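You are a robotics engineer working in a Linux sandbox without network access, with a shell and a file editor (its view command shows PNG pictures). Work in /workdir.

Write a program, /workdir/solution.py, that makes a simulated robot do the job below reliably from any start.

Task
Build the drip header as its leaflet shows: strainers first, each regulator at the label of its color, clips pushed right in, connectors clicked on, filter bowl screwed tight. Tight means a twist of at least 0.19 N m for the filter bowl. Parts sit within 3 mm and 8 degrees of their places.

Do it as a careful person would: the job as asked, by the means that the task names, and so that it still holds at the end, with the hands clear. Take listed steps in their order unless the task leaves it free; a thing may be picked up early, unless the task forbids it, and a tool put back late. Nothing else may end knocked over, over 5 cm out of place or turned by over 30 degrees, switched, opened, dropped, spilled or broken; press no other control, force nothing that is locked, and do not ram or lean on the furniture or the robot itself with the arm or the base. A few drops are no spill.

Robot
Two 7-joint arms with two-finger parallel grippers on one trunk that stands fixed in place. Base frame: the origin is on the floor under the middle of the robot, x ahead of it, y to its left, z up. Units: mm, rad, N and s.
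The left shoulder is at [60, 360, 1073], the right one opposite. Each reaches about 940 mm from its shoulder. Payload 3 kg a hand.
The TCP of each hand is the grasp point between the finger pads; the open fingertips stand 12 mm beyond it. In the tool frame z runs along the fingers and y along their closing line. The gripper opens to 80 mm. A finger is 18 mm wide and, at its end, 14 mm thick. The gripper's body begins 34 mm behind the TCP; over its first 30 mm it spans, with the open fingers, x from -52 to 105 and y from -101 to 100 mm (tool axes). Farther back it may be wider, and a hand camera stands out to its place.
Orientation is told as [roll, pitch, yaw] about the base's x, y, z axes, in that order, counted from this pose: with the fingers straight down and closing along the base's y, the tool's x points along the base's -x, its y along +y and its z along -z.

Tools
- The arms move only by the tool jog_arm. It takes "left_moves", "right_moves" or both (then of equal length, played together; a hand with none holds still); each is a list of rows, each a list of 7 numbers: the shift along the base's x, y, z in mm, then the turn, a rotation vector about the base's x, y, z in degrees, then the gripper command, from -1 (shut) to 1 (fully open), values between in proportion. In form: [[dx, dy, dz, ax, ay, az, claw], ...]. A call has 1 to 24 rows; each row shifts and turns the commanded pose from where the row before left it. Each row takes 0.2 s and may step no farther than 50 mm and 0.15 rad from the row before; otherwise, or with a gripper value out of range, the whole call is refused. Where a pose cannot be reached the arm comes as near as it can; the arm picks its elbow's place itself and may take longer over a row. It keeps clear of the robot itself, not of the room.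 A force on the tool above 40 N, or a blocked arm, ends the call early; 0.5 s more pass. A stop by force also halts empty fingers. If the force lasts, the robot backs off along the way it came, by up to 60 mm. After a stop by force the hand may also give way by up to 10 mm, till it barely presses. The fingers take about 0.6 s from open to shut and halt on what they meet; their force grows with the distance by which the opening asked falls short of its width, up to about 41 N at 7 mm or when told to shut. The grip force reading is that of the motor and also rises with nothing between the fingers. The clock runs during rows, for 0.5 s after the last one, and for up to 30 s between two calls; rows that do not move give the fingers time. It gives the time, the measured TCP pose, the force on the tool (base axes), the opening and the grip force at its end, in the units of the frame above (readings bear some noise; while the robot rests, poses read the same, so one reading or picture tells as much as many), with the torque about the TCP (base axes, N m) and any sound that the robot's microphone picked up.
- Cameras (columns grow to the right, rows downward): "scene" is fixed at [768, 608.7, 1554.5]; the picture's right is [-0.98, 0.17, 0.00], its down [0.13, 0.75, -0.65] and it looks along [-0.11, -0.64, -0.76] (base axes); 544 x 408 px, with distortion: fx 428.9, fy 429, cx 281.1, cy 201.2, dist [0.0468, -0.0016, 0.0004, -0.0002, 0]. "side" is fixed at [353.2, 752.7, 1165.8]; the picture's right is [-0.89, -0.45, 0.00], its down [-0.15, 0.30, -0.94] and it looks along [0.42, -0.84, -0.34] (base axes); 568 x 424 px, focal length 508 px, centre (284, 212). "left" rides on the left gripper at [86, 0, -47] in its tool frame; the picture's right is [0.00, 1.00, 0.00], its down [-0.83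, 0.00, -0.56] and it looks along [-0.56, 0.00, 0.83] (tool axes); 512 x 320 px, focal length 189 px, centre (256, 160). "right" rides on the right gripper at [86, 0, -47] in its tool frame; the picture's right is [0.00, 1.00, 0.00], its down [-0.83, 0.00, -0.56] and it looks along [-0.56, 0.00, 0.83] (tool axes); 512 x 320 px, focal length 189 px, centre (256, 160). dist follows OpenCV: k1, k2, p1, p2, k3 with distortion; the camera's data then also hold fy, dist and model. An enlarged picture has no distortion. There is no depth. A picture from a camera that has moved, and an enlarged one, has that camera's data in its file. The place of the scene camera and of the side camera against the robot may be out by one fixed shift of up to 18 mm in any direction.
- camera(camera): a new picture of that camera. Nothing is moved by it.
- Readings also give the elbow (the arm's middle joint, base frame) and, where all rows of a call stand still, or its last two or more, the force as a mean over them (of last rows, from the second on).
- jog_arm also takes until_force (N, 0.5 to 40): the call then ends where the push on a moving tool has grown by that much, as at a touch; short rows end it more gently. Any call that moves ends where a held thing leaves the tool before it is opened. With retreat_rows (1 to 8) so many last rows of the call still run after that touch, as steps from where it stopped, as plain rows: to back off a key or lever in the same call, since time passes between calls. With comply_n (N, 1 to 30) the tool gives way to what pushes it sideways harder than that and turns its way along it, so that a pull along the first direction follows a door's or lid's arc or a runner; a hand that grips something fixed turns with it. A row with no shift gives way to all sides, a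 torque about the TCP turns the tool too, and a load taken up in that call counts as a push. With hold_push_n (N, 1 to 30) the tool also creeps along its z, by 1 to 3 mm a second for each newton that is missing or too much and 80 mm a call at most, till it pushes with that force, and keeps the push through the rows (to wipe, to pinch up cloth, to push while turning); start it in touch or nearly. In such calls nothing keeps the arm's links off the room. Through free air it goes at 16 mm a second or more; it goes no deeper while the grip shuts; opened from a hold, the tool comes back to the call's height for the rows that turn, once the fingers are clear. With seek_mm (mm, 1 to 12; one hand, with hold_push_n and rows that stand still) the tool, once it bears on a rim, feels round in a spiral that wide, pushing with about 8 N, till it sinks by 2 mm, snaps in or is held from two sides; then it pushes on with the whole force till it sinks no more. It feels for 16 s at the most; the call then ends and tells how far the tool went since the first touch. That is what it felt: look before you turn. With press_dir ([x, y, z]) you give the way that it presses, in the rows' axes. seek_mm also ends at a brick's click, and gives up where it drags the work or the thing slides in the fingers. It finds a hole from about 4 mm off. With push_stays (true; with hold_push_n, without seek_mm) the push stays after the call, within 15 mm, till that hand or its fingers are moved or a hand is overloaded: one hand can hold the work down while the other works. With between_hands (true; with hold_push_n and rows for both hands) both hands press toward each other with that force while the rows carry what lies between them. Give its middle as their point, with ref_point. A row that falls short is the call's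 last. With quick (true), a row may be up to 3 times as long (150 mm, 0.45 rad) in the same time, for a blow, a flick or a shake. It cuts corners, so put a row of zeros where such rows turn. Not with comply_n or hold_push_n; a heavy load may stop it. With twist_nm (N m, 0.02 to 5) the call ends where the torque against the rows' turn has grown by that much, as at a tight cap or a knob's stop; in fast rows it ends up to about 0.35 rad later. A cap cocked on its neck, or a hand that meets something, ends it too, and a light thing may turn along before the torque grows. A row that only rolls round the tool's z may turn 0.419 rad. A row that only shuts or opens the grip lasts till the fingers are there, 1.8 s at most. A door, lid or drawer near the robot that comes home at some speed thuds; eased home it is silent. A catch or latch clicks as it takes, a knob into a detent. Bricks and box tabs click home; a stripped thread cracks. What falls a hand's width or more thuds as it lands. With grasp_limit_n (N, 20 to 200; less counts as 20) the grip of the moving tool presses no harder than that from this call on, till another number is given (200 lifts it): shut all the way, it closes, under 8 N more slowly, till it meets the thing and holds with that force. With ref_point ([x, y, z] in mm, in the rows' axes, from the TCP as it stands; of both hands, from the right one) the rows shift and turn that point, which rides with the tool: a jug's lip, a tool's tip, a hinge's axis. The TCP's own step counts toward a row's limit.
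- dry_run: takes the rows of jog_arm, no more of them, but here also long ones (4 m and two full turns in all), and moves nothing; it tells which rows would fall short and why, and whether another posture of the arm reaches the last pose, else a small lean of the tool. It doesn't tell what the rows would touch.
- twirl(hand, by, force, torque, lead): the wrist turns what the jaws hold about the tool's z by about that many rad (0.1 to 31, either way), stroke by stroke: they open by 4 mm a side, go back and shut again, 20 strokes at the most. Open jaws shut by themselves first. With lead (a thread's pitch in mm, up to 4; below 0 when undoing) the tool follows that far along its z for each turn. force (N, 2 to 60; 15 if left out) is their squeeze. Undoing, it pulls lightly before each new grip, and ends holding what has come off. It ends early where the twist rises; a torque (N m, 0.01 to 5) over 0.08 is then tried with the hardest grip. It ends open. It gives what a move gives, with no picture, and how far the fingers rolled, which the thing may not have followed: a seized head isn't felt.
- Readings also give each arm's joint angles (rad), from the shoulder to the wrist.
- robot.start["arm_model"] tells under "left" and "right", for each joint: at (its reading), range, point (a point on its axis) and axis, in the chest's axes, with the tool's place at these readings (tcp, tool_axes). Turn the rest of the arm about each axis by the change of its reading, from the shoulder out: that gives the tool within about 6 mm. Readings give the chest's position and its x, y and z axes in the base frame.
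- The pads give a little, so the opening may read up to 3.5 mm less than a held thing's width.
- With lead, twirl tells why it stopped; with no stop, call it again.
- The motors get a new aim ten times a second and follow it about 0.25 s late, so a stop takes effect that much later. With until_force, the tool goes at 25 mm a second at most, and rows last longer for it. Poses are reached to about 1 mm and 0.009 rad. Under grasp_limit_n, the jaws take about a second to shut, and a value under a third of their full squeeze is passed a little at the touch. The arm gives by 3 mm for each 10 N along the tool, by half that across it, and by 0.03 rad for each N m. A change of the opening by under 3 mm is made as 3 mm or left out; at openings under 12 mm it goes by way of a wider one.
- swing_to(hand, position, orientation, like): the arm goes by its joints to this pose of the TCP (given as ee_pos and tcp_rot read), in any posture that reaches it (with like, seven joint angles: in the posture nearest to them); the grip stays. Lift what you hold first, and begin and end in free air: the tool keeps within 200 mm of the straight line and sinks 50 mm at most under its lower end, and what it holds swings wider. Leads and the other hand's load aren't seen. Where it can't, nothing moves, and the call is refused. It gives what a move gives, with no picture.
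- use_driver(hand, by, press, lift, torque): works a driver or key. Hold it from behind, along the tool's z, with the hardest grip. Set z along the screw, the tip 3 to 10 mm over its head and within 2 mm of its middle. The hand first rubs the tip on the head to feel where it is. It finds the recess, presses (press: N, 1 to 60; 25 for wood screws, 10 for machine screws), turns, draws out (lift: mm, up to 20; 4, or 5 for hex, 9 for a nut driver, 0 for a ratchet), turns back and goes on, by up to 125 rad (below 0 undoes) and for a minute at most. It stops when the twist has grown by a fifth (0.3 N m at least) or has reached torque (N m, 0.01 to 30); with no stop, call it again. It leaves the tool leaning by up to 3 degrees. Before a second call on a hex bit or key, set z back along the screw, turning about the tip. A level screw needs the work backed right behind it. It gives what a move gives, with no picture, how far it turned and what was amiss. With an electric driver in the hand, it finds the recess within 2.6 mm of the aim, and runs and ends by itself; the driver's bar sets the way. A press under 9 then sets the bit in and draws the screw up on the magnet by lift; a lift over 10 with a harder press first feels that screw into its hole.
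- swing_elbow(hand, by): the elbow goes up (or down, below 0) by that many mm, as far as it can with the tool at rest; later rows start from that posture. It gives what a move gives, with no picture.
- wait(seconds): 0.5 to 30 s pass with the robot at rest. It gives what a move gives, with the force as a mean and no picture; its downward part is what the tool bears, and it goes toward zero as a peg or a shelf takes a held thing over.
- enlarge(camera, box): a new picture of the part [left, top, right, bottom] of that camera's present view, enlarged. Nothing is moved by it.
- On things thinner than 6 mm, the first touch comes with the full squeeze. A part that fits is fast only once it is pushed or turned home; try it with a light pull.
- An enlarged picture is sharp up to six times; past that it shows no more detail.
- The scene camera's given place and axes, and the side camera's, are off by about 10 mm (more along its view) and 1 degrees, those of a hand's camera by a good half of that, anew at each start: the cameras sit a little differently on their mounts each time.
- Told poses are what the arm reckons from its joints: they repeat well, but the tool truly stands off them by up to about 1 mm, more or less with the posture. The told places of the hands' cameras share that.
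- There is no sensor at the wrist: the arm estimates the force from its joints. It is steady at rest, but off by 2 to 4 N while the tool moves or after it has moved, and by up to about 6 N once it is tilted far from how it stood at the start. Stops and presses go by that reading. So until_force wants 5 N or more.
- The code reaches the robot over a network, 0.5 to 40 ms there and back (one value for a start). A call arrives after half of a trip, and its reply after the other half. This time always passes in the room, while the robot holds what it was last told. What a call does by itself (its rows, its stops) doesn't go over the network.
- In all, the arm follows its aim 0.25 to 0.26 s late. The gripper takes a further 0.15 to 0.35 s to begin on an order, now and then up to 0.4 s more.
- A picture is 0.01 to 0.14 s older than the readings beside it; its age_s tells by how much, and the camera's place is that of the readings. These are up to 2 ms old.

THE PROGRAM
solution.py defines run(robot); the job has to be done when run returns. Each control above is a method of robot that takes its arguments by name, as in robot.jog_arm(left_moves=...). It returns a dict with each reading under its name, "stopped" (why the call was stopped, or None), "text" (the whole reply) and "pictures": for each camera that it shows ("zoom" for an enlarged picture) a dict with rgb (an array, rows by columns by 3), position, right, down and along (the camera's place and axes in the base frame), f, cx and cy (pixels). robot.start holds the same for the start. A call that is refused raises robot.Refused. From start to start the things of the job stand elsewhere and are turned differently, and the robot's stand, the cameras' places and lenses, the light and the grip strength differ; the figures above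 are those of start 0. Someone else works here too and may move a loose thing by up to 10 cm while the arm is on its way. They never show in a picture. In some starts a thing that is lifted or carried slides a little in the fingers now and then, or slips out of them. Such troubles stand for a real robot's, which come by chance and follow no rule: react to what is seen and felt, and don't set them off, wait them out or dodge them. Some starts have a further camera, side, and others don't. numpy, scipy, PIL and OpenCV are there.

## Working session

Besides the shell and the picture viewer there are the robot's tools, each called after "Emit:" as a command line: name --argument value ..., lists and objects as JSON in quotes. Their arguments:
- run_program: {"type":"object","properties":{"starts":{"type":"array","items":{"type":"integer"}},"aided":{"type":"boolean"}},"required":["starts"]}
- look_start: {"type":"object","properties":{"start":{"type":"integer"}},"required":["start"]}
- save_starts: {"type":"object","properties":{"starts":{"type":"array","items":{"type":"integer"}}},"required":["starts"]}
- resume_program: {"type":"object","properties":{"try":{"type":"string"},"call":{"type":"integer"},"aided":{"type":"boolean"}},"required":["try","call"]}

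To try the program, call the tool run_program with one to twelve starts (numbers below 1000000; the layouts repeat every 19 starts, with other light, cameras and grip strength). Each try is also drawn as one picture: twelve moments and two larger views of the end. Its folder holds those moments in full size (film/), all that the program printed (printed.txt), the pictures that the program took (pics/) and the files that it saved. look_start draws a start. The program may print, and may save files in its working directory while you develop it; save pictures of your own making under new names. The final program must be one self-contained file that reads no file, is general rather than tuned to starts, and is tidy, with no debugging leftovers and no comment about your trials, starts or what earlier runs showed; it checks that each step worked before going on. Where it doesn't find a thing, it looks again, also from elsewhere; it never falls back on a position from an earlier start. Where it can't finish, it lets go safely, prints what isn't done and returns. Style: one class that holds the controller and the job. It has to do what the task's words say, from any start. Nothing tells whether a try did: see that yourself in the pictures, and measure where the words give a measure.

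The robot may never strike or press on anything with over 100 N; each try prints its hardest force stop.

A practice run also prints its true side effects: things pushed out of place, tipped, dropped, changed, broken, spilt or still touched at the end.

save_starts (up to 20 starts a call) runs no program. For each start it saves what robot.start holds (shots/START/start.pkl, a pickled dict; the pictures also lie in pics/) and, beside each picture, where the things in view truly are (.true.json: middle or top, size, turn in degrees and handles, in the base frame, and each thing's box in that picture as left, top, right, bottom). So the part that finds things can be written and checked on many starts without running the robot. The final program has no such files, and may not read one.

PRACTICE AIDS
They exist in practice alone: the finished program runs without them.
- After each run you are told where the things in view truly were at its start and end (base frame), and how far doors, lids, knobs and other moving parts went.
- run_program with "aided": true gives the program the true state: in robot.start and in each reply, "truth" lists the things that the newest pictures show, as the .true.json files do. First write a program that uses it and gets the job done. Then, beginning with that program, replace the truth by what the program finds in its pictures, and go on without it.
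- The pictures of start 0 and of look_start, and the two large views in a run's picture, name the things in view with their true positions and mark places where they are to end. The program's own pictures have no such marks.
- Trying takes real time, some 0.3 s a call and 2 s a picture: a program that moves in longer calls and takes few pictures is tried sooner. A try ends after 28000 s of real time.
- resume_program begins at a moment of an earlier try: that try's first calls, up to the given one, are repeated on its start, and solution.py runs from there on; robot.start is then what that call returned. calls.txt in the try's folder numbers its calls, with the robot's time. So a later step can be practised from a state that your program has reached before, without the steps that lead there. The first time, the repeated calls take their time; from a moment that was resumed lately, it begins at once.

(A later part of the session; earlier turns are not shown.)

```bash
cd /workdir; ls; ls runs | tail -20; wc -l src/*.py; cat src/p9_job.py
```

```text
data
dev
m1.png
m2.png
pics
runs
shots
solution.py
src
start0
summ.py
summ.txt
016_start6
016_start7
016_start8
016_start9
017_start10
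017_start11
017_start12
017_start13
017_start14
017_start15
017_start16
017_start17
017_start18
018_start2
019_start19
019_start26
019_start27
019_start32
019_start34
019_start36
  146 src/p1_geometry.py
   96 src/p2_shapes.py
  116 src/p3_things.py
  307 src/p4_vision.py
   71 src/p5_room.py
   20 src/p8_dev.py
  493 src/p9_job.py
 1249 total


# ---------------------------------------------------------------- the job

SIDES = {"left": 1, "right": -1}
BENCH = 740.0
STATIONS = ((585, 460), (745, 460), (745, 280), (745, 90), (585, 90), (585, 280))
OUTLOOKS = ((-15, 12, -1), (-65, 10, -1), (30, 10, -1), (-15, 35, -1), (-45, 45, 1))
NUDGES = ((0, 0), (0, 0), (1.5, 0), (-1.5, 0), (0, 1.5), (0, -1.5))


class DripHeaderJob:
    """The controller of both arms, and the job that they do."""

    def __init__(self, robot):
        self.robot = robot
        self.readings = dict(robot.start)
        self.arms = {hand: arm_model(robot.start, hand) for hand in SIDES}
        self.openings = {hand: robot.start[hand + "_opening"] for hand in SIDES}
        self.cameras = {hand: Record(mount=TOLD_MOUNT, tint=None) for hand in SIDES}
        self.unparked = set(SIDES)
        self.bench = BENCH
        self.terrain, self.bare = np.full(MAP_SIZE, BENCH + 100, np.float32), None
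        self.header, self.headers = None, {}
        self.fixed, self.loose, self.places = [], [], []
        self.held = None

    # ------------------------------------------------------------ motion

    def tool(self, hand):
        pose = shifted(*self.readings[hand + "_ee_pos"])
        pose[:3, :3] = Rotation.from_euler("xyz", self.readings[hand + "_tcp_rot"]).as_matrix()
        return pose @ leaning(0, 0, -1)

    def rows(self, hand, poses, step, turn):
        """Rows for jog_arm that lead through the poses, at most step mm and turn rad each."""
        poses = np.array([self.tool(hand), *poses])
        shifts, turns = difference(poses[:-1], poses[1:])
        lengths = np.maximum(np.linalg.norm(shifts, axis=1) / step, np.linalg.norm(turns, axis=1) / turn)
        marks = np.r_[0, np.cumsum(lengths + 1e-6)]
        stops = np.linspace(0, marks[-1], int(np.ceil(marks[-1])) + 1)
        leg = np.clip(np.searchsorted(marks, stops) - 1, 0, len(lengths) - 1)
        share = ((stops - marks[leg]) / np.diff(marks)[leg])[:, None]
        path = rotated(share * turns[leg]) @ poses[leg]
        path[:, :3, 3] = poses[leg, :3, 3] + share * shifts[leg]
        shifts, turns = difference(path[:-1], path[1:])
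        return np.c_[shifts, np.degrees(turns), np.full(len(shifts), self.rest(hand)[0][6])].tolist()

    def rest(self, hand, count=1):
        return [[0.0] * 6 + [float(np.clip(self.openings[hand] / 40 - 1, -1, 1))]] * count

    def jog(self, hand, rows, **options):
        """Plays rows; returns why they were stopped, if they were."""
        for first in range(0, len(rows), 24):
            self.readings.update(self.robot.jog_arm(**{hand + "_moves": rows[first:first + 24]}, **options))
            if self.readings["stopped"]:
                break
        return self.readings["stopped"]

    def move(self, hand, *poses, step=40, within=3.0):
        """Goes through free air by way of the poses."""
        for _ in range(3):
            stop = self.jog(hand, self.rows(hand, poses, step, 0.14) + self.rest(hand))
            require(not stop, f"the {hand} arm was stopped: {stop}")
            distance, angle = apart(self.tool(hand), poses[-1])
            if distance < within and angle < within:
                return
            poses = poses[-1:]
        require(distance < 4 and angle < 4, f"the {hand} arm fell short")

    def press(self, hand, goal, force):
        """Goes slowly toward a pose till the push has grown by a force; returns whether it has."""
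        step = max(1.5, apart(self.tool(hand), goal)[0] / 21)
        return bool(self.jog(hand, self.rows(hand, [goal], step, 0.03) + self.rest(hand, 2), until_force=force))

    def set_opening(self, hand, opening):
        self.openings[hand] = opening
        self.jog(hand, self.rest(hand, 4))

    def travel(self, hand, goal):
        """Takes a hand up, over everything along the way of its joints, and down to a pose."""
        self.park(*(self.unparked - {hand}) if hand not in self.unparked else ())
        self.unparked.add(hand)
        arm, start = self.arms[hand], self.tool(hand)
        posture = inverse(arm, goal[None])[0][0]
        path = forward(arm, np.linspace(self.readings[hand + "_joint angles"], posture, 50))[0]
        path[0], path[-1] = start, goal
        bulk = hand_points(max(self.readings[hand + "_opening"], self.openings[hand]))
        if self.held and self.held.hand == hand:
            bulk = np.r_[bulk, placed(self.held.pose, self.held.body.corners)]
        heights = widened(relief(self.terrain, self.fixed + self.loose), 20)
        level = (path[:, 2, 3] + overlap(heights, path, bulk)).max() + 18
        path[:, 2, 3] = np.maximum(np.linspace(start[2, 3], goal[2, 3], len(path)), level)
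        if level > start[2, 3] + 1:
            self.move(hand, path[0])
        self.move(hand, *path[1:])
        if level > goal[2, 3] + 1:
            self.move(hand, goal)

    def park(self, *hands):
        for hand in sorted(hands):
            self.travel(hand, shifted(430, 520 * SIDES[hand], 1060) @ leaning(0, 20, -1))
            self.unparked.remove(hand)

    # ------------------------------------------------------------ sight

    def look(self, hand, target=None, zoom=1.36):
        """A picture by a hand's camera: around a target, or of all that lies ahead of the fingers."""
        tool, camera = self.tool(hand), self.cameras[hand]
        view = Record(hand=hand, tool=tool, camera=camera, f=189, centre=FILM / 2)
        spot = np.array([256, 0]) if target is None else project(view, target[None])[0][0]
        corner = np.clip(spot - FILM / zoom / 2, 0, FILM - FILM / zoom - 0.01)
        box = np.r_[corner, corner + FILM / zoom].tolist()
        picture = self.robot.enlarge(camera=hand, box=box)["pictures"]["zoom"]
        view.rgb, view.f, view.centre = picture["rgb"], picture["f"], np.array([picture["cx"], picture["cy"]])
        view.smooth = cv2.GaussianBlur(view.rgb.astype(np.float32), (0, 0), 0.7)
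        gap = shifted(y=self.readings[hand + "_opening"] / 2)
        view.own_hand = [Record(body=FINGER, pose=tool @ gap), Record(body=FINGER, pose=tool @ turned("z", 180) @ gap),
                         Record(body=PALM, pose=tool)]
        view.open = ~np.any([silhouette(view, each.body.pieces, each.pose, 1) for each in view.own_hand], 0)
        if camera.tint is not None:
            view.evidence = colour_evidence(view)
        return view

    def vantage(self, hand, target, orientation, distances):
        """A free pose of the tool, so turned, whose camera looks at a target from the first distance that will do."""
        camera = orientation @ self.cameras[hand].mount
        poses = shifted(*(target - np.outer(distances, camera[:3, 2]) - camera[:3, 3]).T) @ orientation
        heights = widened(relief(self.terrain, self.fixed + self.loose), 20)
        fit = (inverse(self.arms[hand], poses)[1] < 4) & (overlap(heights, poses, hand_points(80)) < -10)
        return poses[fit.argmax()] if fit.any() else None

    def scan(self, lean=0):
        """Pictures of the whole bench from above, each hand taking its own side."""
        views = []
        for hand, side in SIDES.items():
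            self.openings[hand] = 80
            for x, y in STATIONS:
                self.travel(hand, shifted(x, side * (y - lean), 953 + lean) @ leaning(-10 * side * (y > 400), 34))
                views.append(self.look(hand))
        return views

    def find_header(self, views):
        """Finds the header, fits each hand's camera to it, and reads the colours of its labels."""
        body = header_shape(["label"] * len(SOCKETS))
        x, y, yaw = (axis.ravel() for axis in np.meshgrid(range(650, 1000, 30), range(-250, 400, 40), (-20, 0, 20)))
        middle_views = [view for view in views if abs(view.tool[1, 3]) < 350]
        rough = climb(body, shifted(x, y, BENCH) @ turned("z", yaw), middle_views, freedom(20, 8), 8)
        close = []
        for hand, side in SIDES.items():
            target = placed(rough, np.array([[-10, np.clip(100 * side - rough[1, 3], -150, 20), 50]]))[0]
            own = [view for view in views if view.hand == hand and support(body, rough[None], [view])[0][0] > 12000]
            for azimuth, tilt, camera_side in OUTLOOKS:
                pose = self.vantage(hand, target, leaning(side * azimuth, tilt, camera_side), range(230, 400, 20))
                if pose is not None:
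                    self.travel(hand, pose)
                    own.append(self.look(hand, target, 2))
            guesses = [climb(body, rough[None], [view], freedom(8, 0), 7) for view in own]
            self.headers[hand], edges = fit_edges(body, rough, own, freedom(10, 2, 10),
                                                  (3, 3, 2.5, 2, 2, 1.5, 1.5, 1, 1), (), self.cameras[hand], guesses)
            log("header", hand, len(own), self.headers[hand][:3, 3], edges)
            require(edges > 0.5, "the header was not found")
            close += own
        left, right = self.headers.values()
        pose = nudged(left, np.hstack(difference(left, right)) / 2, left[:3, 3])
        labels = max(permutations(LABEL_COLOURS), key=lambda order: sum(
            sampled(view.evidence, *project(view, placed(pose, label_points(y)))[::2], CHANNELS.index(colour)).sum()
            for view in close for y, colour in zip(SOCKETS, order)))
        self.header, self.bench = Record(name="header", body=header_shape(labels), pose=pose), pose[2, 3]
        steps = [[("strainer", y) for y in SOCKETS], [(label + " regulator", y) for label, y in zip(labels, SOCKETS)],
                 [("clip", y) for y in SOCKETS], [("connector", y) for y in SOCKETS],
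                 [("screen", FILTER)], [("bowl", FILTER)]]
        self.places = [Record(name=name, step=number, seat=shifted(KINDS[name].seat[0], y, KINDS[name].seat[1]))
                       for number, step in enumerate(steps) for name, y in step]
        self.fixed = [self.header]
        log(labels)

    def get_bearings(self):
        self.park(*SIDES)
        views = self.scan()
        for hand, camera in self.cameras.items():
            camera.tint = bench_tint([view for view in views if view.hand == hand])
        for view in views:
            view.evidence = colour_evidence(view)
        self.find_header(views)
        for view in views:
            explain(view, self.header)
        for fit in find(RACK, [STANDING], 1, views, self.bench, self.fixed, loose=False):
            self.fixed.append(Record(name="rack", body=RACK, pose=fit.pose))
        self.take_stock(views)

    def take_stock(self, views):
        """Finds every part that is still to be mounted, and the room that the hands have."""
        for view in views:
            set_aside(view, self.fixed, self.bench)
        self.bare, self.terrain = chart(views, self.bench)
        self.loose = []
        for name, kind in KINDS.items():
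            count = sum(place.name == name for place in self.places)
            if count:
                fits = find(kind.body, kind.rests, count, views, self.bench, self.fixed + self.loose)
                self.loose += [thing(name, self.grounded(fit)) for fit in fits]
                log(name, count, *[f"{middle(kind.body, f.pose).round()} {f.pose[2, 2]:.2f} {f.colours:.2f}/{f.edges:.2f}" for f in fits])

    def grounded(self, fit):
        """A fitted pose, set onto the bench if it nearly touches that."""
        gap = placed(fit.pose, fit.body.corners)[:, 2].min() - self.bench
        return shifted(z=-gap * (gap < 2)) @ fit.pose

    def others(self, skipped):
        return [each for each in self.fixed + self.loose if each is not skipped]

    # ------------------------------------------------------------ plans

    def reliefs(self, skipped=None):
        heights = relief(self.terrain, self.others(skipped))
        return [widened(heights, margin) for margin in (1, 4, 8)]

    def holds(self, kind, poses, reliefs, wanted=True):
        """For each pose of a part, each hand and each wanted grip: the least cost of the hold, and the tool's pose."""
        tools = spins(kind.body, poses)[:, None] @ np.array([grip.pose for grip in kind.grips])[:, None]
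        level = (np.abs(tools[..., 2, 1]) < 0.15) & (tools[..., 2, 2] < -0.3) & np.reshape(wanted, (-1, 1))
        costs = np.full((len(SIDES), *level.shape), np.inf)
        for index in np.flatnonzero(level.any((0, 2))):
            some = level[:, index]
            costs[:, :, index][:, some] = crowding(reliefs, tools[:, index][some], kind.grips[index])
        for arm, cost in zip(self.arms.values(), costs):
            cost[np.isfinite(cost)] += strains(arm, tools[np.isfinite(cost)])
        costs = costs.swapaxes(0, 1)
        best = tools[np.arange(len(poses))[:, None, None], np.arange(len(kind.grips)), costs.argmin(-1)]
        return costs.min(-1) + [grip.cost / 2 for grip in kind.grips], best

    def spare_poses(self, kind, near, skipped):
        """Poses in which a part can rest on the bare bench, well away from all else."""
        free = (self.bare > 0) & (relief(self.terrain, self.others(skipped)) < self.bench + 1)
        room = cv2.distanceTransform(np.uint8(free), cv2.DIST_L2, 3)[::20, ::20]
        spots = np.argwhere(room > 0) * 20 + MAP_ORIGIN
        ranks = np.linalg.norm(spots - near[:2], axis=1) - 8 * np.minimum(room[room > 0], 70)
        chosen = []
        for spot in spots[np.argsort(ranks)]:
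            if len(chosen) < 12 and all(np.linalg.norm(spot - other) > 55 for other in chosen):
                chosen.append(spot)
        ways = np.concatenate([yawed(kind.body, rest, 30) for rest in kind.rests])
        return (shifted(*np.transpose(chosen), self.bench)[:, None] @ ways).reshape(-1, 4, 4)

    def errand(self, part, picks, drops, targets, place=None, onward=0):
        """The cheapest way to take a part to one of the targets, given the holds at both ends."""
        costs = picks[0] + drops[0] + onward
        target, arm, grip = np.unravel_index(costs.argmin(), costs.shape)
        return Record(cost=costs.min(), part=part, hand=list(SIDES)[arm], grip=part.kind.grips[grip], place=place,
                      pick=picks[1][0, arm, grip], drop=drops[1][target, arm, grip], target=targets[target])

    def plan(self, places):
        """The next errand: a part straight to the most awkward of the places, else to where it can be taken anew."""
        reliefs, wishes = self.reliefs(), []
        for place in places:
            kind = KINDS[place.name]
            target = self.header.pose @ place.seat @ shifted(*-kind.short * kind.way)
            before = np.linspace(0, kind.clear, 1 if kind.body.round else 5)
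            costs, tools = self.holds(kind, target @ shifted(*np.outer(-kind.way, before)), reliefs)
            wishes.append((place, target[None], (costs.max(0, keepdims=True), tools[:1])))
        wishes.sort(key=lambda wish: -np.sort(wish[2][0].min(1).ravel())[:8].clip(max=20).sum())
        for place, target, drops in wishes:
            parts = [(part, self.holds(part.kind, part.pose[None], self.reliefs(part)))
                     for part in self.loose if part.name == place.name]
            errands = [self.errand(part, picks, drops, target, place) for part, picks in parts]
            for part, picks in sorted(parts, key=lambda pair: pair[1][0].min()):
                if min(errand.cost for errand in errands) > 9 and np.isfinite(picks[0].min() + drops[0].min()):
                    errands.append(self.detour(part, picks, drops, target[0]))
            if errands and np.isfinite(min(errand.cost for errand in errands)):
                return min(errands, key=lambda errand: errand.cost)
        return self.make_room({place.name for place in places})

    def detour(self, part, picks, drops, target):
        """The errand that lays a part out so that it can then be taken to its target."""
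        spare, reliefs = self.spare_poses(part.kind, (part.pose + target)[:3, 3] / 2, part), self.reliefs(part)
        stays = self.holds(part.kind, spare, reliefs, cheapest(picks, 12))
        fit = np.isfinite(picks[0] + stays[0]).any((1, 2))
        onward = np.full((len(spare), 1, 1), np.inf)
        onward[fit] = (self.holds(part.kind, spare[fit], reliefs, cheapest(drops, 12))[0] + drops[0]).min(
            (1, 2), keepdims=True)
        return self.errand(part, picks, stays, spare, onward=onward + 2)

    def make_room(self, names):
        """The errand that takes a neighbour away from a part that cannot be had."""
        pairs = [(other.pose[:3, 3] - part.pose[:3, 3], other) for part in self.loose if part.name in names
                 for other in self.loose if other is not part]
        for away, other in sorted(pairs, key=lambda pair: np.linalg.norm(pair[0])):
            if np.linalg.norm(away) < 130:
                picks = self.holds(other.kind, other.pose[None], self.reliefs(other))
                spare = self.spare_poses(other.kind, other.pose[:3, 3] + 200 * unit(away), None)
                errand = self.errand(other, picks, self.holds(other.kind, spare, self.reliefs(), cheapest(picks, 12)), spare)
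                if np.isfinite(errand.cost):
                    return errand
        raise RuntimeError(f"no {' or '.join(sorted(names))} was found that can be taken to its place")

    # ------------------------------------------------------------ handling

    def fetch(self, errand):
        """Looks at a part anew, grips it and lifts it."""
        hand, part, grip = errand.hand, errand.part, errand.grip
        self.openings[hand] = grip.opening
        hold, views, fit = inverted(part.pose) @ errand.pick, [], part
        for height, go in ((110, self.travel), (45, self.move)):
            go(hand, shifted(z=height) @ fit.pose @ hold)
            views.append(self.look(hand, middle(part.body, fit.pose), 2.5))
            start = climb(part.body, fit.pose[None], views, freedom(3, 0), 5)
            fit = appraised(part.body, start, views, freedom(2, 3, 1, 2), (3, 2, 1.5, 1, 1), self.others(part))
            log(" hover", *difference(part.pose, fit.pose), fit.colours, fit.edges)
            require(fit.edges > 0.4 and fit.colours > 0.15, f"the {part.name} is not where it was")
        part.pose = self.grounded(fit)
        dump("hover", part.name, part.pose, views, self.others(part))
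        pick = levelled(part, part.pose @ hold)
        self.move(hand, shifted(z=30) @ pick, within=0.6)
        self.press(hand, pick, 8)
        require(apart(self.tool(hand), pick)[0] < 3, f"something is in the way of the {part.name}")
        self.held = Record(hand=hand, part=part, body=part.body, grip=grip, pose=inverted(self.tool(hand)) @ part.pose)
        self.set_opening(hand, 0)
        self.check_grip()
        self.loose = [other for other in self.loose if other is not part]
        self.move(hand, shifted(z=25) @ self.tool(hand), step=8)

    def check_grip(self):
        opening = self.readings[self.held.hand + "_opening"]
        log(" grip", opening, self.readings[self.held.hand + "_finger_force"])
        require(-4 < opening - self.held.grip.width < 2, f"the {self.held.part.name} is not in the fingers")

    def sight_held(self):
        """Measures how the held part sits in the fingers; returns the view."""
        held, tool = self.held, self.tool(self.held.hand)
        self.check_grip()
        pose, axes = tool @ held.pose, tool[:3, :3].T
        view = self.look(held.hand, middle(held.body, pose), 2)
        play = np.block([[np.diag([2, 0.5, 2]) @ axes, np.zeros((3, 3))],
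                         [np.zeros((3, 3)), np.diag(np.radians([0.5, 4, 0.5])) @ axes]])
        dump("held", held.part.name, pose, [view], self.others(None))
        fit = appraised(held.body, pose, [view], play, (2.5, 1.5, 1, 0.7, 0.7), self.others(None))
        log(" held", axes @ (middle(held.body, fit.pose) - middle(held.body, pose)), np.degrees(axes @ difference(pose, fit.pose)[1]), fit.edges)
        if fit.edges < 0.7:
            slides = np.array(list(product((-3, 0, 3), [0], (-3, 0, 3), [0], (-3, 0, 3), [0]))) @ play
            fit = max([appraised(held.body, start, [view], play, (4, 3, 2, 1.5, 1, 0.7), self.others(None))
                       for start in nudged(pose, slides, tool[:3, 3])], key=lambda fit: fit.edges)
            log(" slid", axes @ (middle(held.body, fit.pose) - middle(held.body, pose)), np.degrees(axes @ difference(pose, fit.pose)[1]), fit.edges)
        require(fit.edges > 0.3, f"the {held.part.name} sits askew in the fingers")
        held.pose = inverted(tool) @ fit.pose
        return view

    def holding_at(self, target):
        """The tool's pose, turned no more than need be, that has the held part at a target."""
        pose = self.tool(self.held.hand) @ self.held.pose
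        if self.held.body.round:
            turn = np.cross(pose[:3, 2], target[:3, 2])
            target = nudged(pose, np.r_[target[:3, 3] - pose[:3, 3], turn], pose[:3, 3])
        return target @ inverted(self.held.pose)

    def let_go(self):
        held, self.held = self.held, None
        held.part.pose = self.tool(held.hand) @ held.pose
        self.set_opening(held.hand, held.grip.opening)
        self.move(held.hand, shifted(z=60) @ self.tool(held.hand), step=20)

    def set_down(self, errand):
        hand, part = errand.hand, errand.part
        self.travel(hand, shifted(z=25) @ errand.drop)
        self.sight_held()
        self.move(hand, self.holding_at(shifted(z=10) @ errand.target))
        self.press(hand, self.holding_at(shifted(z=-0.5) @ errand.target), 6)
        self.let_go()
        self.loose.append(part)

    def insert(self, errand):
        """Lines the held part up with its place, eases it in, pushes it home and lets go."""
        hand, part, kind, place = errand.hand, errand.part, errand.part.kind, errand.place
        self.travel(hand, shifted(*(kind.short - kind.clear) * kind.way) @ errand.drop)
        across = np.eye(3)[kind.way == 0]
        for nudge in NUDGES:
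            view = self.sight_held()
            near = [*self.fixed[1:], Record(body=part.body, pose=self.tool(hand) @ self.held.pose)]
            header, edges = fit_edges(self.header.body, self.headers[hand], [view], freedom(0.8, 0.1, 0.5), (2, 1.5, 1, 1), near)
            seat = header @ place.seat
            log(" header", seat[:3, 3] - (self.headers[hand] @ place.seat)[:3, 3], edges)
            def before(distance):
                return self.holding_at(seat @ shifted(*(nudge @ across - distance * kind.way)))
            def missing():
                return (seat - self.tool(hand) @ self.held.pose)[:3, 3] @ seat[:3, :3] @ kind.way
            self.move(hand, before(kind.clear - 5), within=0.4)
            stop = self.press(hand, before(kind.short), 8)
            log(" eased", stop, missing(), np.array(self.readings[hand + "_force"]))
            if missing() < kind.entered:
                break
            self.move(hand, before(kind.clear), step=10)
        require(missing() < kind.entered, f"the {part.name} does not go into its place")
        for _ in range(3 if kind.push else 0):
            stop = self.press(hand, before(-kind.push), kind.push)
            log(" pushed", stop, missing(), np.array(self.readings[hand + "_force"]), [l for l in self.readings["text"].split("\n") if "heard" in l])
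            self.sight_held()
            log(" missing", missing())
            if missing() < 1.5:
                break
        self.let_go()
        fit = self.seated(hand, part, seat)
        require(fit, f"the {part.name} does not sit in its place")
        part.pose = self.header.pose @ place.seat
        self.fixed.append(part)
        self.places = [other for other in self.places if other is not place]

    def seated(self, hand, part, seat):
        view = self.look(hand, middle(part.body, seat), 2.5)
        fit = appraised(part.body, seat, [view], freedom(1.5, 3, 2, 2), (3, 2, 1.5, 1, 1), self.fixed)
        dump("seated", part.name, seat, [view], self.fixed)
        log(" seated", *difference(seat, fit.pose), fit.colours, fit.edges)
        return fit.edges > 0.3

    def free_hand(self):
        """Puts whatever is still in the fingers down on the bare bench."""
        held = self.held
        if held and self.readings[held.hand + "_opening"] > held.grip.width / 2:
            part, arm = held.part, list(SIDES).index(held.hand)
            spare = self.spare_poses(part.kind, self.tool(held.hand)[:3, 3], None)
            costs, tools = self.holds(part.kind, spare, self.reliefs(), [grip is held.grip for grip in part.kind.grips])
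            best, grip = np.unravel_index(costs[:, arm].argmin(), costs[:, arm].shape)
            self.travel(held.hand, shifted(z=25) @ tools[best, arm, grip])
            self.press(held.hand, tools[best, arm, grip], 6)
        if held:
            self.let_go()

    def stroke_for(self, bowl):
        """The hand and its poses, clockwise round the bowl, for the longest stroke that has room."""
        reliefs, strokes = self.reliefs(bowl), []
        for hand, tilt, side in product(SIDES, (20, 35, 45, 55, 62), (1, -1)):
            grip = Record(pose=shifted(z=68) @ leaning(0, tilt, side), width=48, opening=62)
            tools = bowl.pose @ turned("z", np.arange(120, -121, -5)) @ grip.pose
            postures, costs = inverse(self.arms[hand], tools)
            costs += crowding(reliefs, tools, grip)
            smooth = np.abs(np.diff(postures, axis=0)).max(1) < 0.35
            strokes += [(costs[first:last + 1].max() + 80 / (last - first), hand, tools[first:last + 1])
                        for first, last in combinations(range(len(tools)), 2)
                        if 4 <= last - first <= 16 and smooth[first:last].all()]
        cost, hand, tools = min(strokes, key=lambda stroke: stroke[0])
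        log("stroke", cost, hand, len(tools), tools[0][:3, 2], tools[-1][:3, 2], tools[0][2, 0])
        require(np.isfinite(cost), "there is no room to turn the bowl")
        return hand, tools

    def tighten_bowl(self):
        """Turns the bowl stroke by stroke till it twice refuses to go on."""
        bowl = next(each for each in self.fixed if each.name == "bowl")
        hand, tools = self.stroke_for(bowl)
        tools = self.headers[hand] @ inverted(self.header.pose) @ tools
        self.openings[hand], refusals, angle = 62, 0, 0
        self.travel(hand, tools[0])
        while refusals < 2:
            require(angle < 8 * 360, "the bowl does not get tight")
            self.set_opening(hand, 0)
            t0 = np.array(self.readings[hand + "_wrist_torque"]); o = self.readings[hand + "_opening"]
            stop = self.jog(hand, self.rows(hand, tools[1:], 5, 0.065), twist_nm=0.45)
            done = apart(tools[0], self.tool(hand))[1]
            angle += done
            refusals = refusals + 1 if stop else 0
            log(" turn", done, angle, stop, o, t0, np.array(self.readings[hand + "_wrist_torque"]), np.array(self.readings[hand + "_force"]), self.tool(hand)[:3, 3] - tools[0][:3, 3], [l for l in self.readings["text"].split("\n") if "heard" in l])
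            self.set_opening(hand, 62)
            self.move(hand, *tools[:round(done / 5) + 1][::-1])
        self.move(hand, shifted(z=60) @ tools[0])
        self.seated(hand, bowl, self.headers[hand] @ shifted(0, FILTER, 52.5))

    def mount_parts(self):
        """Mounts the parts step by step; after any surprise the bench is surveyed anew."""
        setbacks = 0
        while self.places:
            try:
                errand = self.plan([place for place in self.places if place.step == self.places[0].step])
                log("ERRAND", self.readings["time"], errand.part.name, errand.hand, errand.cost, errand.place.seat[1, 3] if errand.place else errand.target[:3, 3], errand.pick[:3, 3], errand.pick[:3, 2], errand.drop[:3, 2])
                self.fetch(errand)
                self.insert(errand) if errand.place else self.set_down(errand)
            except (RuntimeError, self.robot.Refused) as trouble:
                setbacks += 1
                print("Setback:", trouble)
                log("SETBACK", self.readings["time"], trouble)
                self.free_hand()
                require(setbacks < 6, "too many setbacks")
                self.take_stock(self.scan())

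    def run(self):
        try:
            self.get_bearings()
            self.mount_parts()
            self.tighten_bowl()
        except (RuntimeError, self.robot.Refused) as trouble:
            print("Not done:", trouble)
        self.park(*self.unparked)


def run(robot):
    DripHeaderJob(robot).run()
```

```bash
cd /workdir; cat src/p1_geometry.py src/p2_shapes.py src/p3_things.py
```

```text
"""Builds the drip header: strainers, regulators, clips, connectors, filter screen, bowl.

Lengths are in mm. A pose is a 4 x 4 matrix in the base frame. The z axis of a round part
runs from its foot to its top; the x axis of a clip runs from its handle to its tips.
"""
from itertools import combinations, permutations, product
from types import SimpleNamespace as Record

import cv2
import numpy as np
from scipy.spatial import ConvexHull
from scipy.spatial.transform import Rotation


def require(condition, trouble):
    if not condition:
        raise RuntimeError(trouble)


# ---------------------------------------------------------------- poses

def rotated(vector):
    """The pose, or poses, of a turn about the origin by a rotation vector."""
    vector = np.array(vector, float)
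    pose = np.zeros(vector.shape[:-1] + (4, 4))
    pose[..., :3, :3] = Rotation.from_rotvec(vector).as_matrix()
    pose[..., 3, 3] = 1
    return pose


def turned(axis, degrees):
    return rotated(np.multiply.outer(np.radians(degrees), np.eye(3)["xyz".index(axis)]))


def shifted(x=0.0, y=0.0, z=0.0):
    shift = np.stack(np.broadcast_arrays(x, y, z), -1)
    pose = np.tile(np.eye(4), shift.shape[:-1] + (1, 1))
    pose[..., :3, 3] = shift
    return pose


def inverted(pose):
    return np.linalg.inv(pose)


def placed(pose, points):
    """Points of a thing's own frame in the frame that its pose, or poses, are told in."""
    return points @ np.swapaxes(pose[..., :3, :3], -1, -2) + pose[..., None, :3, 3]


def difference(start, end):
    """The shift and the rotation vector that lead from one pose to another."""
    turn = end[..., :3, :3] @ np.swapaxes(start[..., :3, :3], -1, -2)
    return end[..., :3, 3] - start[..., :3, 3], Rotation.from_matrix(turn).as_rotvec()


def nudged(pose, twist, pivot):
    """The pose after a shift (twist[:3]) and a turn (twist[3:]) about a pivot."""
    motion = rotated(twist[..., 3:])
    motion[..., :3, 3] = twist[..., :3] + pivot - motion[..., :3, :3] @ pivot
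    return motion @ pose


def apart(start, end):
    """The distance in mm and the angle in degrees between two poses."""
    shift, turn = difference(start, end)
    return np.linalg.norm(shift), np.degrees(np.linalg.norm(turn))


def leaning(azimuth, tilt, side=1):
    """Fingers that lean from straight down toward an azimuth; side 1 has the camera ahead."""
    return turned("z", azimuth) @ turned("y", -tilt) @ np.diag([side, -side, -1.0, 1.0])


def unit(vectors):
    return vectors / (np.linalg.norm(vectors, axis=-1, keepdims=True) + 1e-9)


# ---------------------------------------------------------------- arms

EASY_POSTURE = np.array([0, 0.4, 0, 1.6, 0, 1.3, -0.8])
POSTURE_SPREAD = np.array([1.2, 0.7, 0.3, 0.8, 1.2, 1.2, 2.8])
POSTURE_WEIGHT = np.array([0, 0, 0.6, 0, 0.3, 0, 0])


def arm_model(start, hand):
    """An arm's joint axes, with a table of postures from which to solve for a pose."""
    told, chest = start["arm_model"][hand], np.eye(4)
    chest[:3, :3], chest[:3, 3] = np.transpose(start["chest axes"]), start["chest position"]
    tool = shifted(*told["tcp"])
    tool[:3, :3] = Rotation.from_matrix(np.transpose(told["tool_axes"])).as_matrix()
    arm = Record(zero=np.array(told["at"]), limits=np.transpose(told["range"]), tool=chest @ tool,
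                 points=placed(chest, np.array(told["point"])),
                 axes=unit(np.array(told["axis"])) @ chest[:3, :3].T)
    arm.postures = EASY_POSTURE + POSTURE_SPREAD * np.random.default_rng(0).uniform(-1, 1, (6000, 7))
    arm.keys = pose_keys(forward(arm, arm.postures)[0])
    arm.handicaps = np.float32(0.5 * (arm.keys ** 2).sum(1) + 0.06 * arm.postures[:, 4] ** 2)
    return arm


def pose_keys(poses):
    wrist = poses[:, :3, 3] - 200 * poses[:, :3, 2]
    return np.hstack([wrist / 400, poses[:, :3, 0], poses[:, :3, 2]]).astype(np.float32)


def forward(arm, postures):
    """For each posture: the tool's pose, a point on each joint's axis and that axis."""
    link, points, axes = np.tile(np.eye(4), (len(postures), 1, 1)), [], []
    for point, axis, angle in zip(arm.points, arm.axes, (postures - arm.zero).T):
        points.append(link[:, :3, :3] @ point + link[:, :3, 3])
        axes.append(link[:, :3, :3] @ axis)
        joint = rotated(np.outer(angle, axis))
        joint[:, :3, 3] = point - joint[:, :3, :3] @ point
        link = link @ joint
    return link @ arm.tool, np.stack(points, 1), np.stack(axes, 1)


def inverse(arm, poses):
    """Postures for the tool's poses, and the strain of each: infinite where out of reach."""
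    nearness = pose_keys(poses) @ arm.keys.T - arm.handicaps
    postures = arm.postures[nearness.argmax(1)]
    low, high = arm.limits[0] + 0.1, arm.limits[1] - 0.1
    low[3] = 0.62
    for step in range(40):
        tool, points, axes = forward(arm, postures)
        shift, turn = difference(tool, poses)
        error = np.hstack([shift / 300, turn])
        size = np.linalg.norm(error, axis=1, keepdims=True)
        slopes = np.concatenate([np.cross(axes, tool[:, None, :3, 3] - points) / 300, axes], 2)
        crowding = np.maximum(low + 0.35 - postures, 0) - np.maximum(postures - high + 0.35, 0)
        pull = (POSTURE_WEIGHT * (EASY_POSTURE - postures) + crowding) * (0.5 if step < 28 else 0)
        wanted = error / np.maximum(1, size / 0.4) - (pull[:, None] @ slopes)[:, 0]
        normal = np.swapaxes(slopes, 1, 2) @ slopes + 1e-3 * np.eye(6)
        change = pull + (slopes @ np.linalg.solve(normal, wanted[..., None]))[..., 0]
        postures = np.clip(postures + np.clip(change, -0.4, 0.4), low, high)
    strain = (POSTURE_WEIGHT * (postures - EASY_POSTURE) ** 2 + 40 * crowding ** 2).sum(1)
    return postures, np.where(size[:, 0] < 2e-3, strain, np.inf)


def strains(arm, poses):
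    """The strain of each pose, solved for only where the wrist is within reach."""
    result = np.full(len(poses), np.inf)
    near = np.linalg.norm(poses[:, :3, 3] - 200 * poses[:, :3, 2] - arm.points[1], axis=1) < 806
    if near.any():
        result[near] = inverse(arm, poses[near])[1]
    return result


# ---------------------------------------------------------------- shapes

FACETS = 16


def solid(corners, colour):
    """A convex piece: its corners, bounding planes, faces and sharp edges."""
    corners = np.array(corners, float)
    hull = ConvexHull(corners)
    planes = np.unique(hull.equations.round(4), axis=0)
    edges = [corners[np.delete(hull.simplices[face], corner)]
             for (face, corner), other in np.ndenumerate(hull.neighbors)
             if face < other and hull.equations[face, :3] @ hull.equations[other, :3] < 0.85]
    return Record(corners=corners, planes=planes, colour=colour, edges=edges, barrel=None,
                  faces=corners[hull.simplices], normals=hull.equations[:, :3])


def block(xs, ys, zs, colour):
    return solid(list(product(xs, ys, zs)), colour)


def ring(radius, z, count):
    angles = np.arange(count) * 2 * np.pi / count
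    return np.c_[radius * np.cos(angles), radius * np.sin(angles), np.full(count, z)]


def lathed(*sections, frame=np.eye(4)):
    """Round pieces about a frame's z axis, from rows of z0, z1, r0, r1 and colour."""
    pieces = []
    for z0, z1, r0, r1, colour in sections:
        piece = solid(placed(frame, np.r_[ring(r0, z0, FACETS), ring(r1, z1, FACETS)]), colour)
        piece.edges, piece.barrel = [], (frame, z0, z1, r0, r1)
        pieces.append(piece)
    return pieces


def stroke(start, end, spacing):
    """Points along a line, each followed by the line's direction."""
    count = max(1, round(np.linalg.norm(end - start) / spacing))
    points = start + np.outer((np.arange(count) + 0.5) / count, end - start)
    return np.c_[points, np.tile(unit(end - start), (count, 1))]


def shape(pieces, spacing):
    """A union of pieces, with samples of its skin and of the edges that show from any side."""
    planes = np.tile([0, 0, 0, -1.0], (len(pieces), max(len(p.planes) for p in pieces), 1))
    skin, colours, edges = [], [], []
    for index, piece in enumerate(pieces):
        planes[index, :len(piece.planes)] = piece.planes
        sides = piece.faces[:, 1:] - piece.faces[:, :1]
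        areas = np.cumsum(np.linalg.norm(np.cross(sides[:, 0], sides[:, 1]), axis=1) / 2)
        face = np.searchsorted(areas, np.arange(spacing ** 2 / 2, areas[-1], spacing ** 2))
        shares = np.outer(np.arange(1, len(face) + 1), [0.7549, 0.5698]) % 1
        shares = np.where(shares.sum(1, keepdims=True) > 1, 1 - shares, shares)
        points = piece.faces[face, 0] + np.einsum("ni,nij->nj", shares, sides[face])
        skin.append(np.c_[points, piece.normals[face]])
        colours += [piece.colour] * len(face)
        edges += [stroke(start, end, 0.7 * spacing) for start, end in piece.edges]
        if piece.barrel:
            frame, z0, z1, r0, r1 = piece.barrel
            for radius, z in ((r0, z0), (r1, z1)):
                rim = placed(frame, ring(radius, z, 24))
                edges.append(np.c_[rim, unit(np.roll(rim, 1, 0) - np.roll(rim, -1, 0))])
    skin, edges = np.vstack(skin), np.vstack(edges)
    probes = skin[:, :3] + 0.05 * skin[:, 3:]
    bare = ((planes[..., :3] @ probes.T + planes[..., 3:]).max(1) > 0).all(0)
    edges = edges[np.unique(edges[:, :3].round(1), axis=0, return_index=True)[1]]
    return Record(pieces=pieces, planes=planes, spacing=spacing, edges=edges,
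                  points=skin[bare, :3], normals=skin[bare, 3:], colours=np.array(colours)[bare],
                  corners=np.vstack([piece.corners for piece in pieces]),
                  round=all(piece.barrel for piece in pieces))


def hull_points(body):
    return np.r_[body.points, body.edges[:, :3], body.corners]


def slab(*levels):
    """A piece of the hand, from rows of z and the extents in x and y there."""
    return solid([(x, y, z) for z, xs, ys in levels for x in xs for y in ys], "white")


FINGER = shape([slab((12, (-9, 9), (0, 14)), (-10, (-9, 9), (0, 15))),
                slab((-10, (-9, 9), (0, 17)), (-22, (-11, 11), (0, 27)), (-36, (-11, 11), (0, 27)))], 3.5)
PALM = shape([slab((-34, (-20, 20), (-102, 102)), (-100, (-32, 32), (-102, 102)))], 8)
WRIST = shape([slab((-45, (-53, -20), (-17, 17)), (-82, (-53, -20), (-17, 17))),
               slab((-42, (75, 110), (-15, 15)), (-76, (75, 110), (-15, 15))),
               slab((-58, (80, 100), (-8, 8)), (-125, (10, 40), (-8, 8))),
               *lathed((-300, -100, 66, 52, "white"))], 12)


def hand_points(opening, fingers_only=False):
    finger = hull_points(FINGER) + (0, opening / 2, 0)
    return np.vstack([finger, finger * (1, -1, 1), *map(hull_points, () if fingers_only else (PALM, WRIST))])


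# ---------------------------------------------------------------- the things on the bench

SOCKETS = (0.0, -65.0, -130.0, -195.0)
FILTER = 90.0
LABEL_COLOURS = ("green", "red", "yellow", "blue")


def header_shape(labels):
    """The header, about the foot of the first socket's axis; the labels lie toward -x."""
    pieces = [block((-59.6, 50), (-243.5, 155), (0, 17.4), "board"),
              *lathed((-233, -219, 14.1, 14.1, "dark"), (-219, 133, 12.2, 12.2, "dark"),
                      (133, 155.2, 13.1, 13.1, "yellow"), frame=shifted(z=33) @ turned("x", -90)),
              *lathed((19, 52, 26.8, 26.8, "dark"), (52, 68.3, 20.5, 19.6, "dark"),
                      (68.3, 83.2, 9.3, 8, "dark"), frame=shifted(y=FILTER))]
    for y, label in zip(SOCKETS, labels):
        pieces += [block((-58.5, -35), (y - 28, y + 28), (18.36, 18.4), label),
                   *lathed((30, 87.1, 16.9, 16.9, "dark"), (87.1, 87.14, 11.6, 11.6, "dark"), frame=shifted(y=y))]
    return shape(pieces, 8)


def label_points(y):
    return np.array(list(product(range(-55, -38, 4), y + np.arange(-24, 25, 4), [18.4])))


def rack_shape():
    holes = [lathed((16, 16.04, 10.8, 10.8, "wood"), frame=shifted(x, y))[0] for x in (-32, 32) for y in (-32, 32)]
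    return shape([block((-50, 50), (-60, 60), (0, 4), "wood"), block((-51, 51), (-51, 51), (4, 16), "wood"),
                  *holes], 8)


def regulator_shape(colour):
    return shape(lathed((0, 10.5, 9.7, 10.3, colour), (10.5, 17.6, 7.2, 7.2, colour), (17.6, 23.8, 10, 10, colour),
                        (23.8, 27.3, 14.9, 14.9, colour), (27.3, 55.5, 12.9, 12.9, colour),
                        (55.5, 70, 7.2, 7.4, "dark"), (70, 73.7, 7.4, 6, "dark")), 4.5)


def clip_shape():
    fork = [solid([(x, side * y, z) for x, y in ((4.5, 7.4), (4.5, 12.4), (23.5, 7.4), (23.5, 12.4),
                                                 (28.5, 9), (28.5, 10.9)) for z in (0, 3.5)], "white")
            for side in (-1, 1)] + [block((-7.5, 4.5), (-12.4, 12.4), (0, 3.5), "white")]
    for piece in fork:
        piece.edges = [edge for edge in piece.edges if edge[:, 2].min() > 0]
    return shape([block((-28.2, -5.2), (-5.8, 5.8), (0.8, 17.4), "white"), *fork], 3)


def across(z, width, cost, offset=0.0):
    """A spot where the fingers close across a round part, with the TCP offset toward the hand."""
    return shifted(-offset, 0, z), width, cost, GRIP_TILTS


def endwise(length):
    """The spots where the fingers close on the two ends of a round part."""
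    return [(shifted(z=length / 2) @ turned("x", 90) @ shifted(x, 0, 4.5), length, 5 + abs(x) / 3, [0])
            for x in (0, -5, 5)]


def kind_of_part(body, rests, spots, seat, way, clear, entered, short=0, push=0):
    """What the job knows of a kind of part.

    spots: where to hold it, as a frame for the TCP, the width there, a cost, and the hand's tilts.
    seat: its x and z against its socket or the filter; way: the direction in which it goes in.
    In mm before the seat it is still free (clear), past the rim (entered) and let go (short).
    push: the force that drives it home.
    """
    grips = []
    for frame, width, cost, tilts in spots:
        for tilt, side, gap in product(tilts, (1, -1), (14, 7)):
            pose = frame @ leaning(0, tilt, side)
            held = placed(inverted(pose), hull_points(body))
            if not ((held[:, 2] < -31) & (np.abs(held[:, 0]) < 24)).any():
                grips.append(Record(pose=pose, width=width, opening=min(width + gap, 80),
                                    cost=cost + 0.5 * (side < 0) + 3 * (gap < 10) + (min(tilt, 65) / 40 - 1) ** 2))
    return Record(body=body, rests=rests, grips=grips, seat=seat, way=way, clear=clear, entered=entered,
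                  short=short, push=push)


STANDING, LYING = np.eye(4), turned("y", 90)
DOWN, AHEAD = np.array([0, 0, -1.0]), np.array([1.0, 0, 0])
GRIP_TILTS = (-40, -20, 0, 20, 35, 45, 55, 65, 90, 115, 135)
RACK = rack_shape()
KINDS = {
    **{colour + " regulator": kind_of_part(
        regulator_shape(colour), [STANDING, LYING],
        [across(46, 25.8, 0, 3.5), across(69, 14.6, 3), across(26, 29.8, 4, 3), *endwise(73.7)],
        seat=(0, 63), way=DOWN, clear=52, entered=19, push=20) for colour in LABEL_COLOURS},
    "connector": kind_of_part(
        shape(lathed((0, 21, 13.1, 13.1, "yellow"), (21, 26.2, 12.2, 11.6, "yellow"),
                     (26.2, 44, 5.1, 4.5, "yellow")), 4), [STANDING, LYING],
        [across(17, 26.2, 0, 3.5), across(8, 26.2, 2, 3.5), *endwise(44)],
        seat=(0, 119), way=DOWN, clear=32, entered=14, push=26),
    "screen": kind_of_part(
        shape(lathed((0, 8.6, 15.2, 15.2, "dark"), (8.6, 52, 14.1, 14.1, "mesh"),
                     (52, 60, 14.9, 14.9, "dark"), (60, 60.04, 10.1, 10.1, "dark")), 4.5), [STANDING, LYING],
        [across(45, 29, 0, 2), across(25, 29, 3, 2), *endwise(60)],
        seat=(0, 68), way=DOWN, clear=28, entered=10, push=10),
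    "bowl": kind_of_part(
        shape(lathed((0, 20, 25.7, 25.8, "mesh"), (20, 82.8, 24, 23.8, "pane"),
                     (82.8, 85.5, 23.8, 21.3, "glass")), 7), [STANDING, LYING],
        [across(68, 48, 0), across(40, 48, 2), across(15, 51.5, 4)],
        seat=(0, 62.4), way=DOWN, clear=78, entered=3),
    "clip": kind_of_part(
        clip_shape(), [STANDING],
        [(shifted(-22, 0, 16.8), 11.6, 0, GRIP_TILTS), (shifted(-16.7, 0, 20) @ turned("z", 90), 23, 5, GRIP_TILTS)],
        seat=(-12, 77.2), way=AHEAD, clear=42, entered=24, push=22),
    "strainer": kind_of_part(
        shape(lathed((0, 16.5, 9.8, 9.8, "mesh"), (16.5, 17.8, 10.2, 10.2, "dark"), (17.8, 18.4, 7.5, 7.5, "white"),
                     (18.4, 54, 3.3, 3.3, "white"), (54, 58.2, 3.3, 2.1, "white")), 3), [STANDING, LYING],
        [across(55, 6.6, 0), across(55, 6.6, 2, 7), across(9, 19.6, 3, 7)],
        seat=(0, 44), way=DOWN, clear=55, entered=10, short=6),
}


def thing(name, pose):
    return Record(name=name, kind=KINDS[name], body=KINDS[name].body, pose=pose)
```

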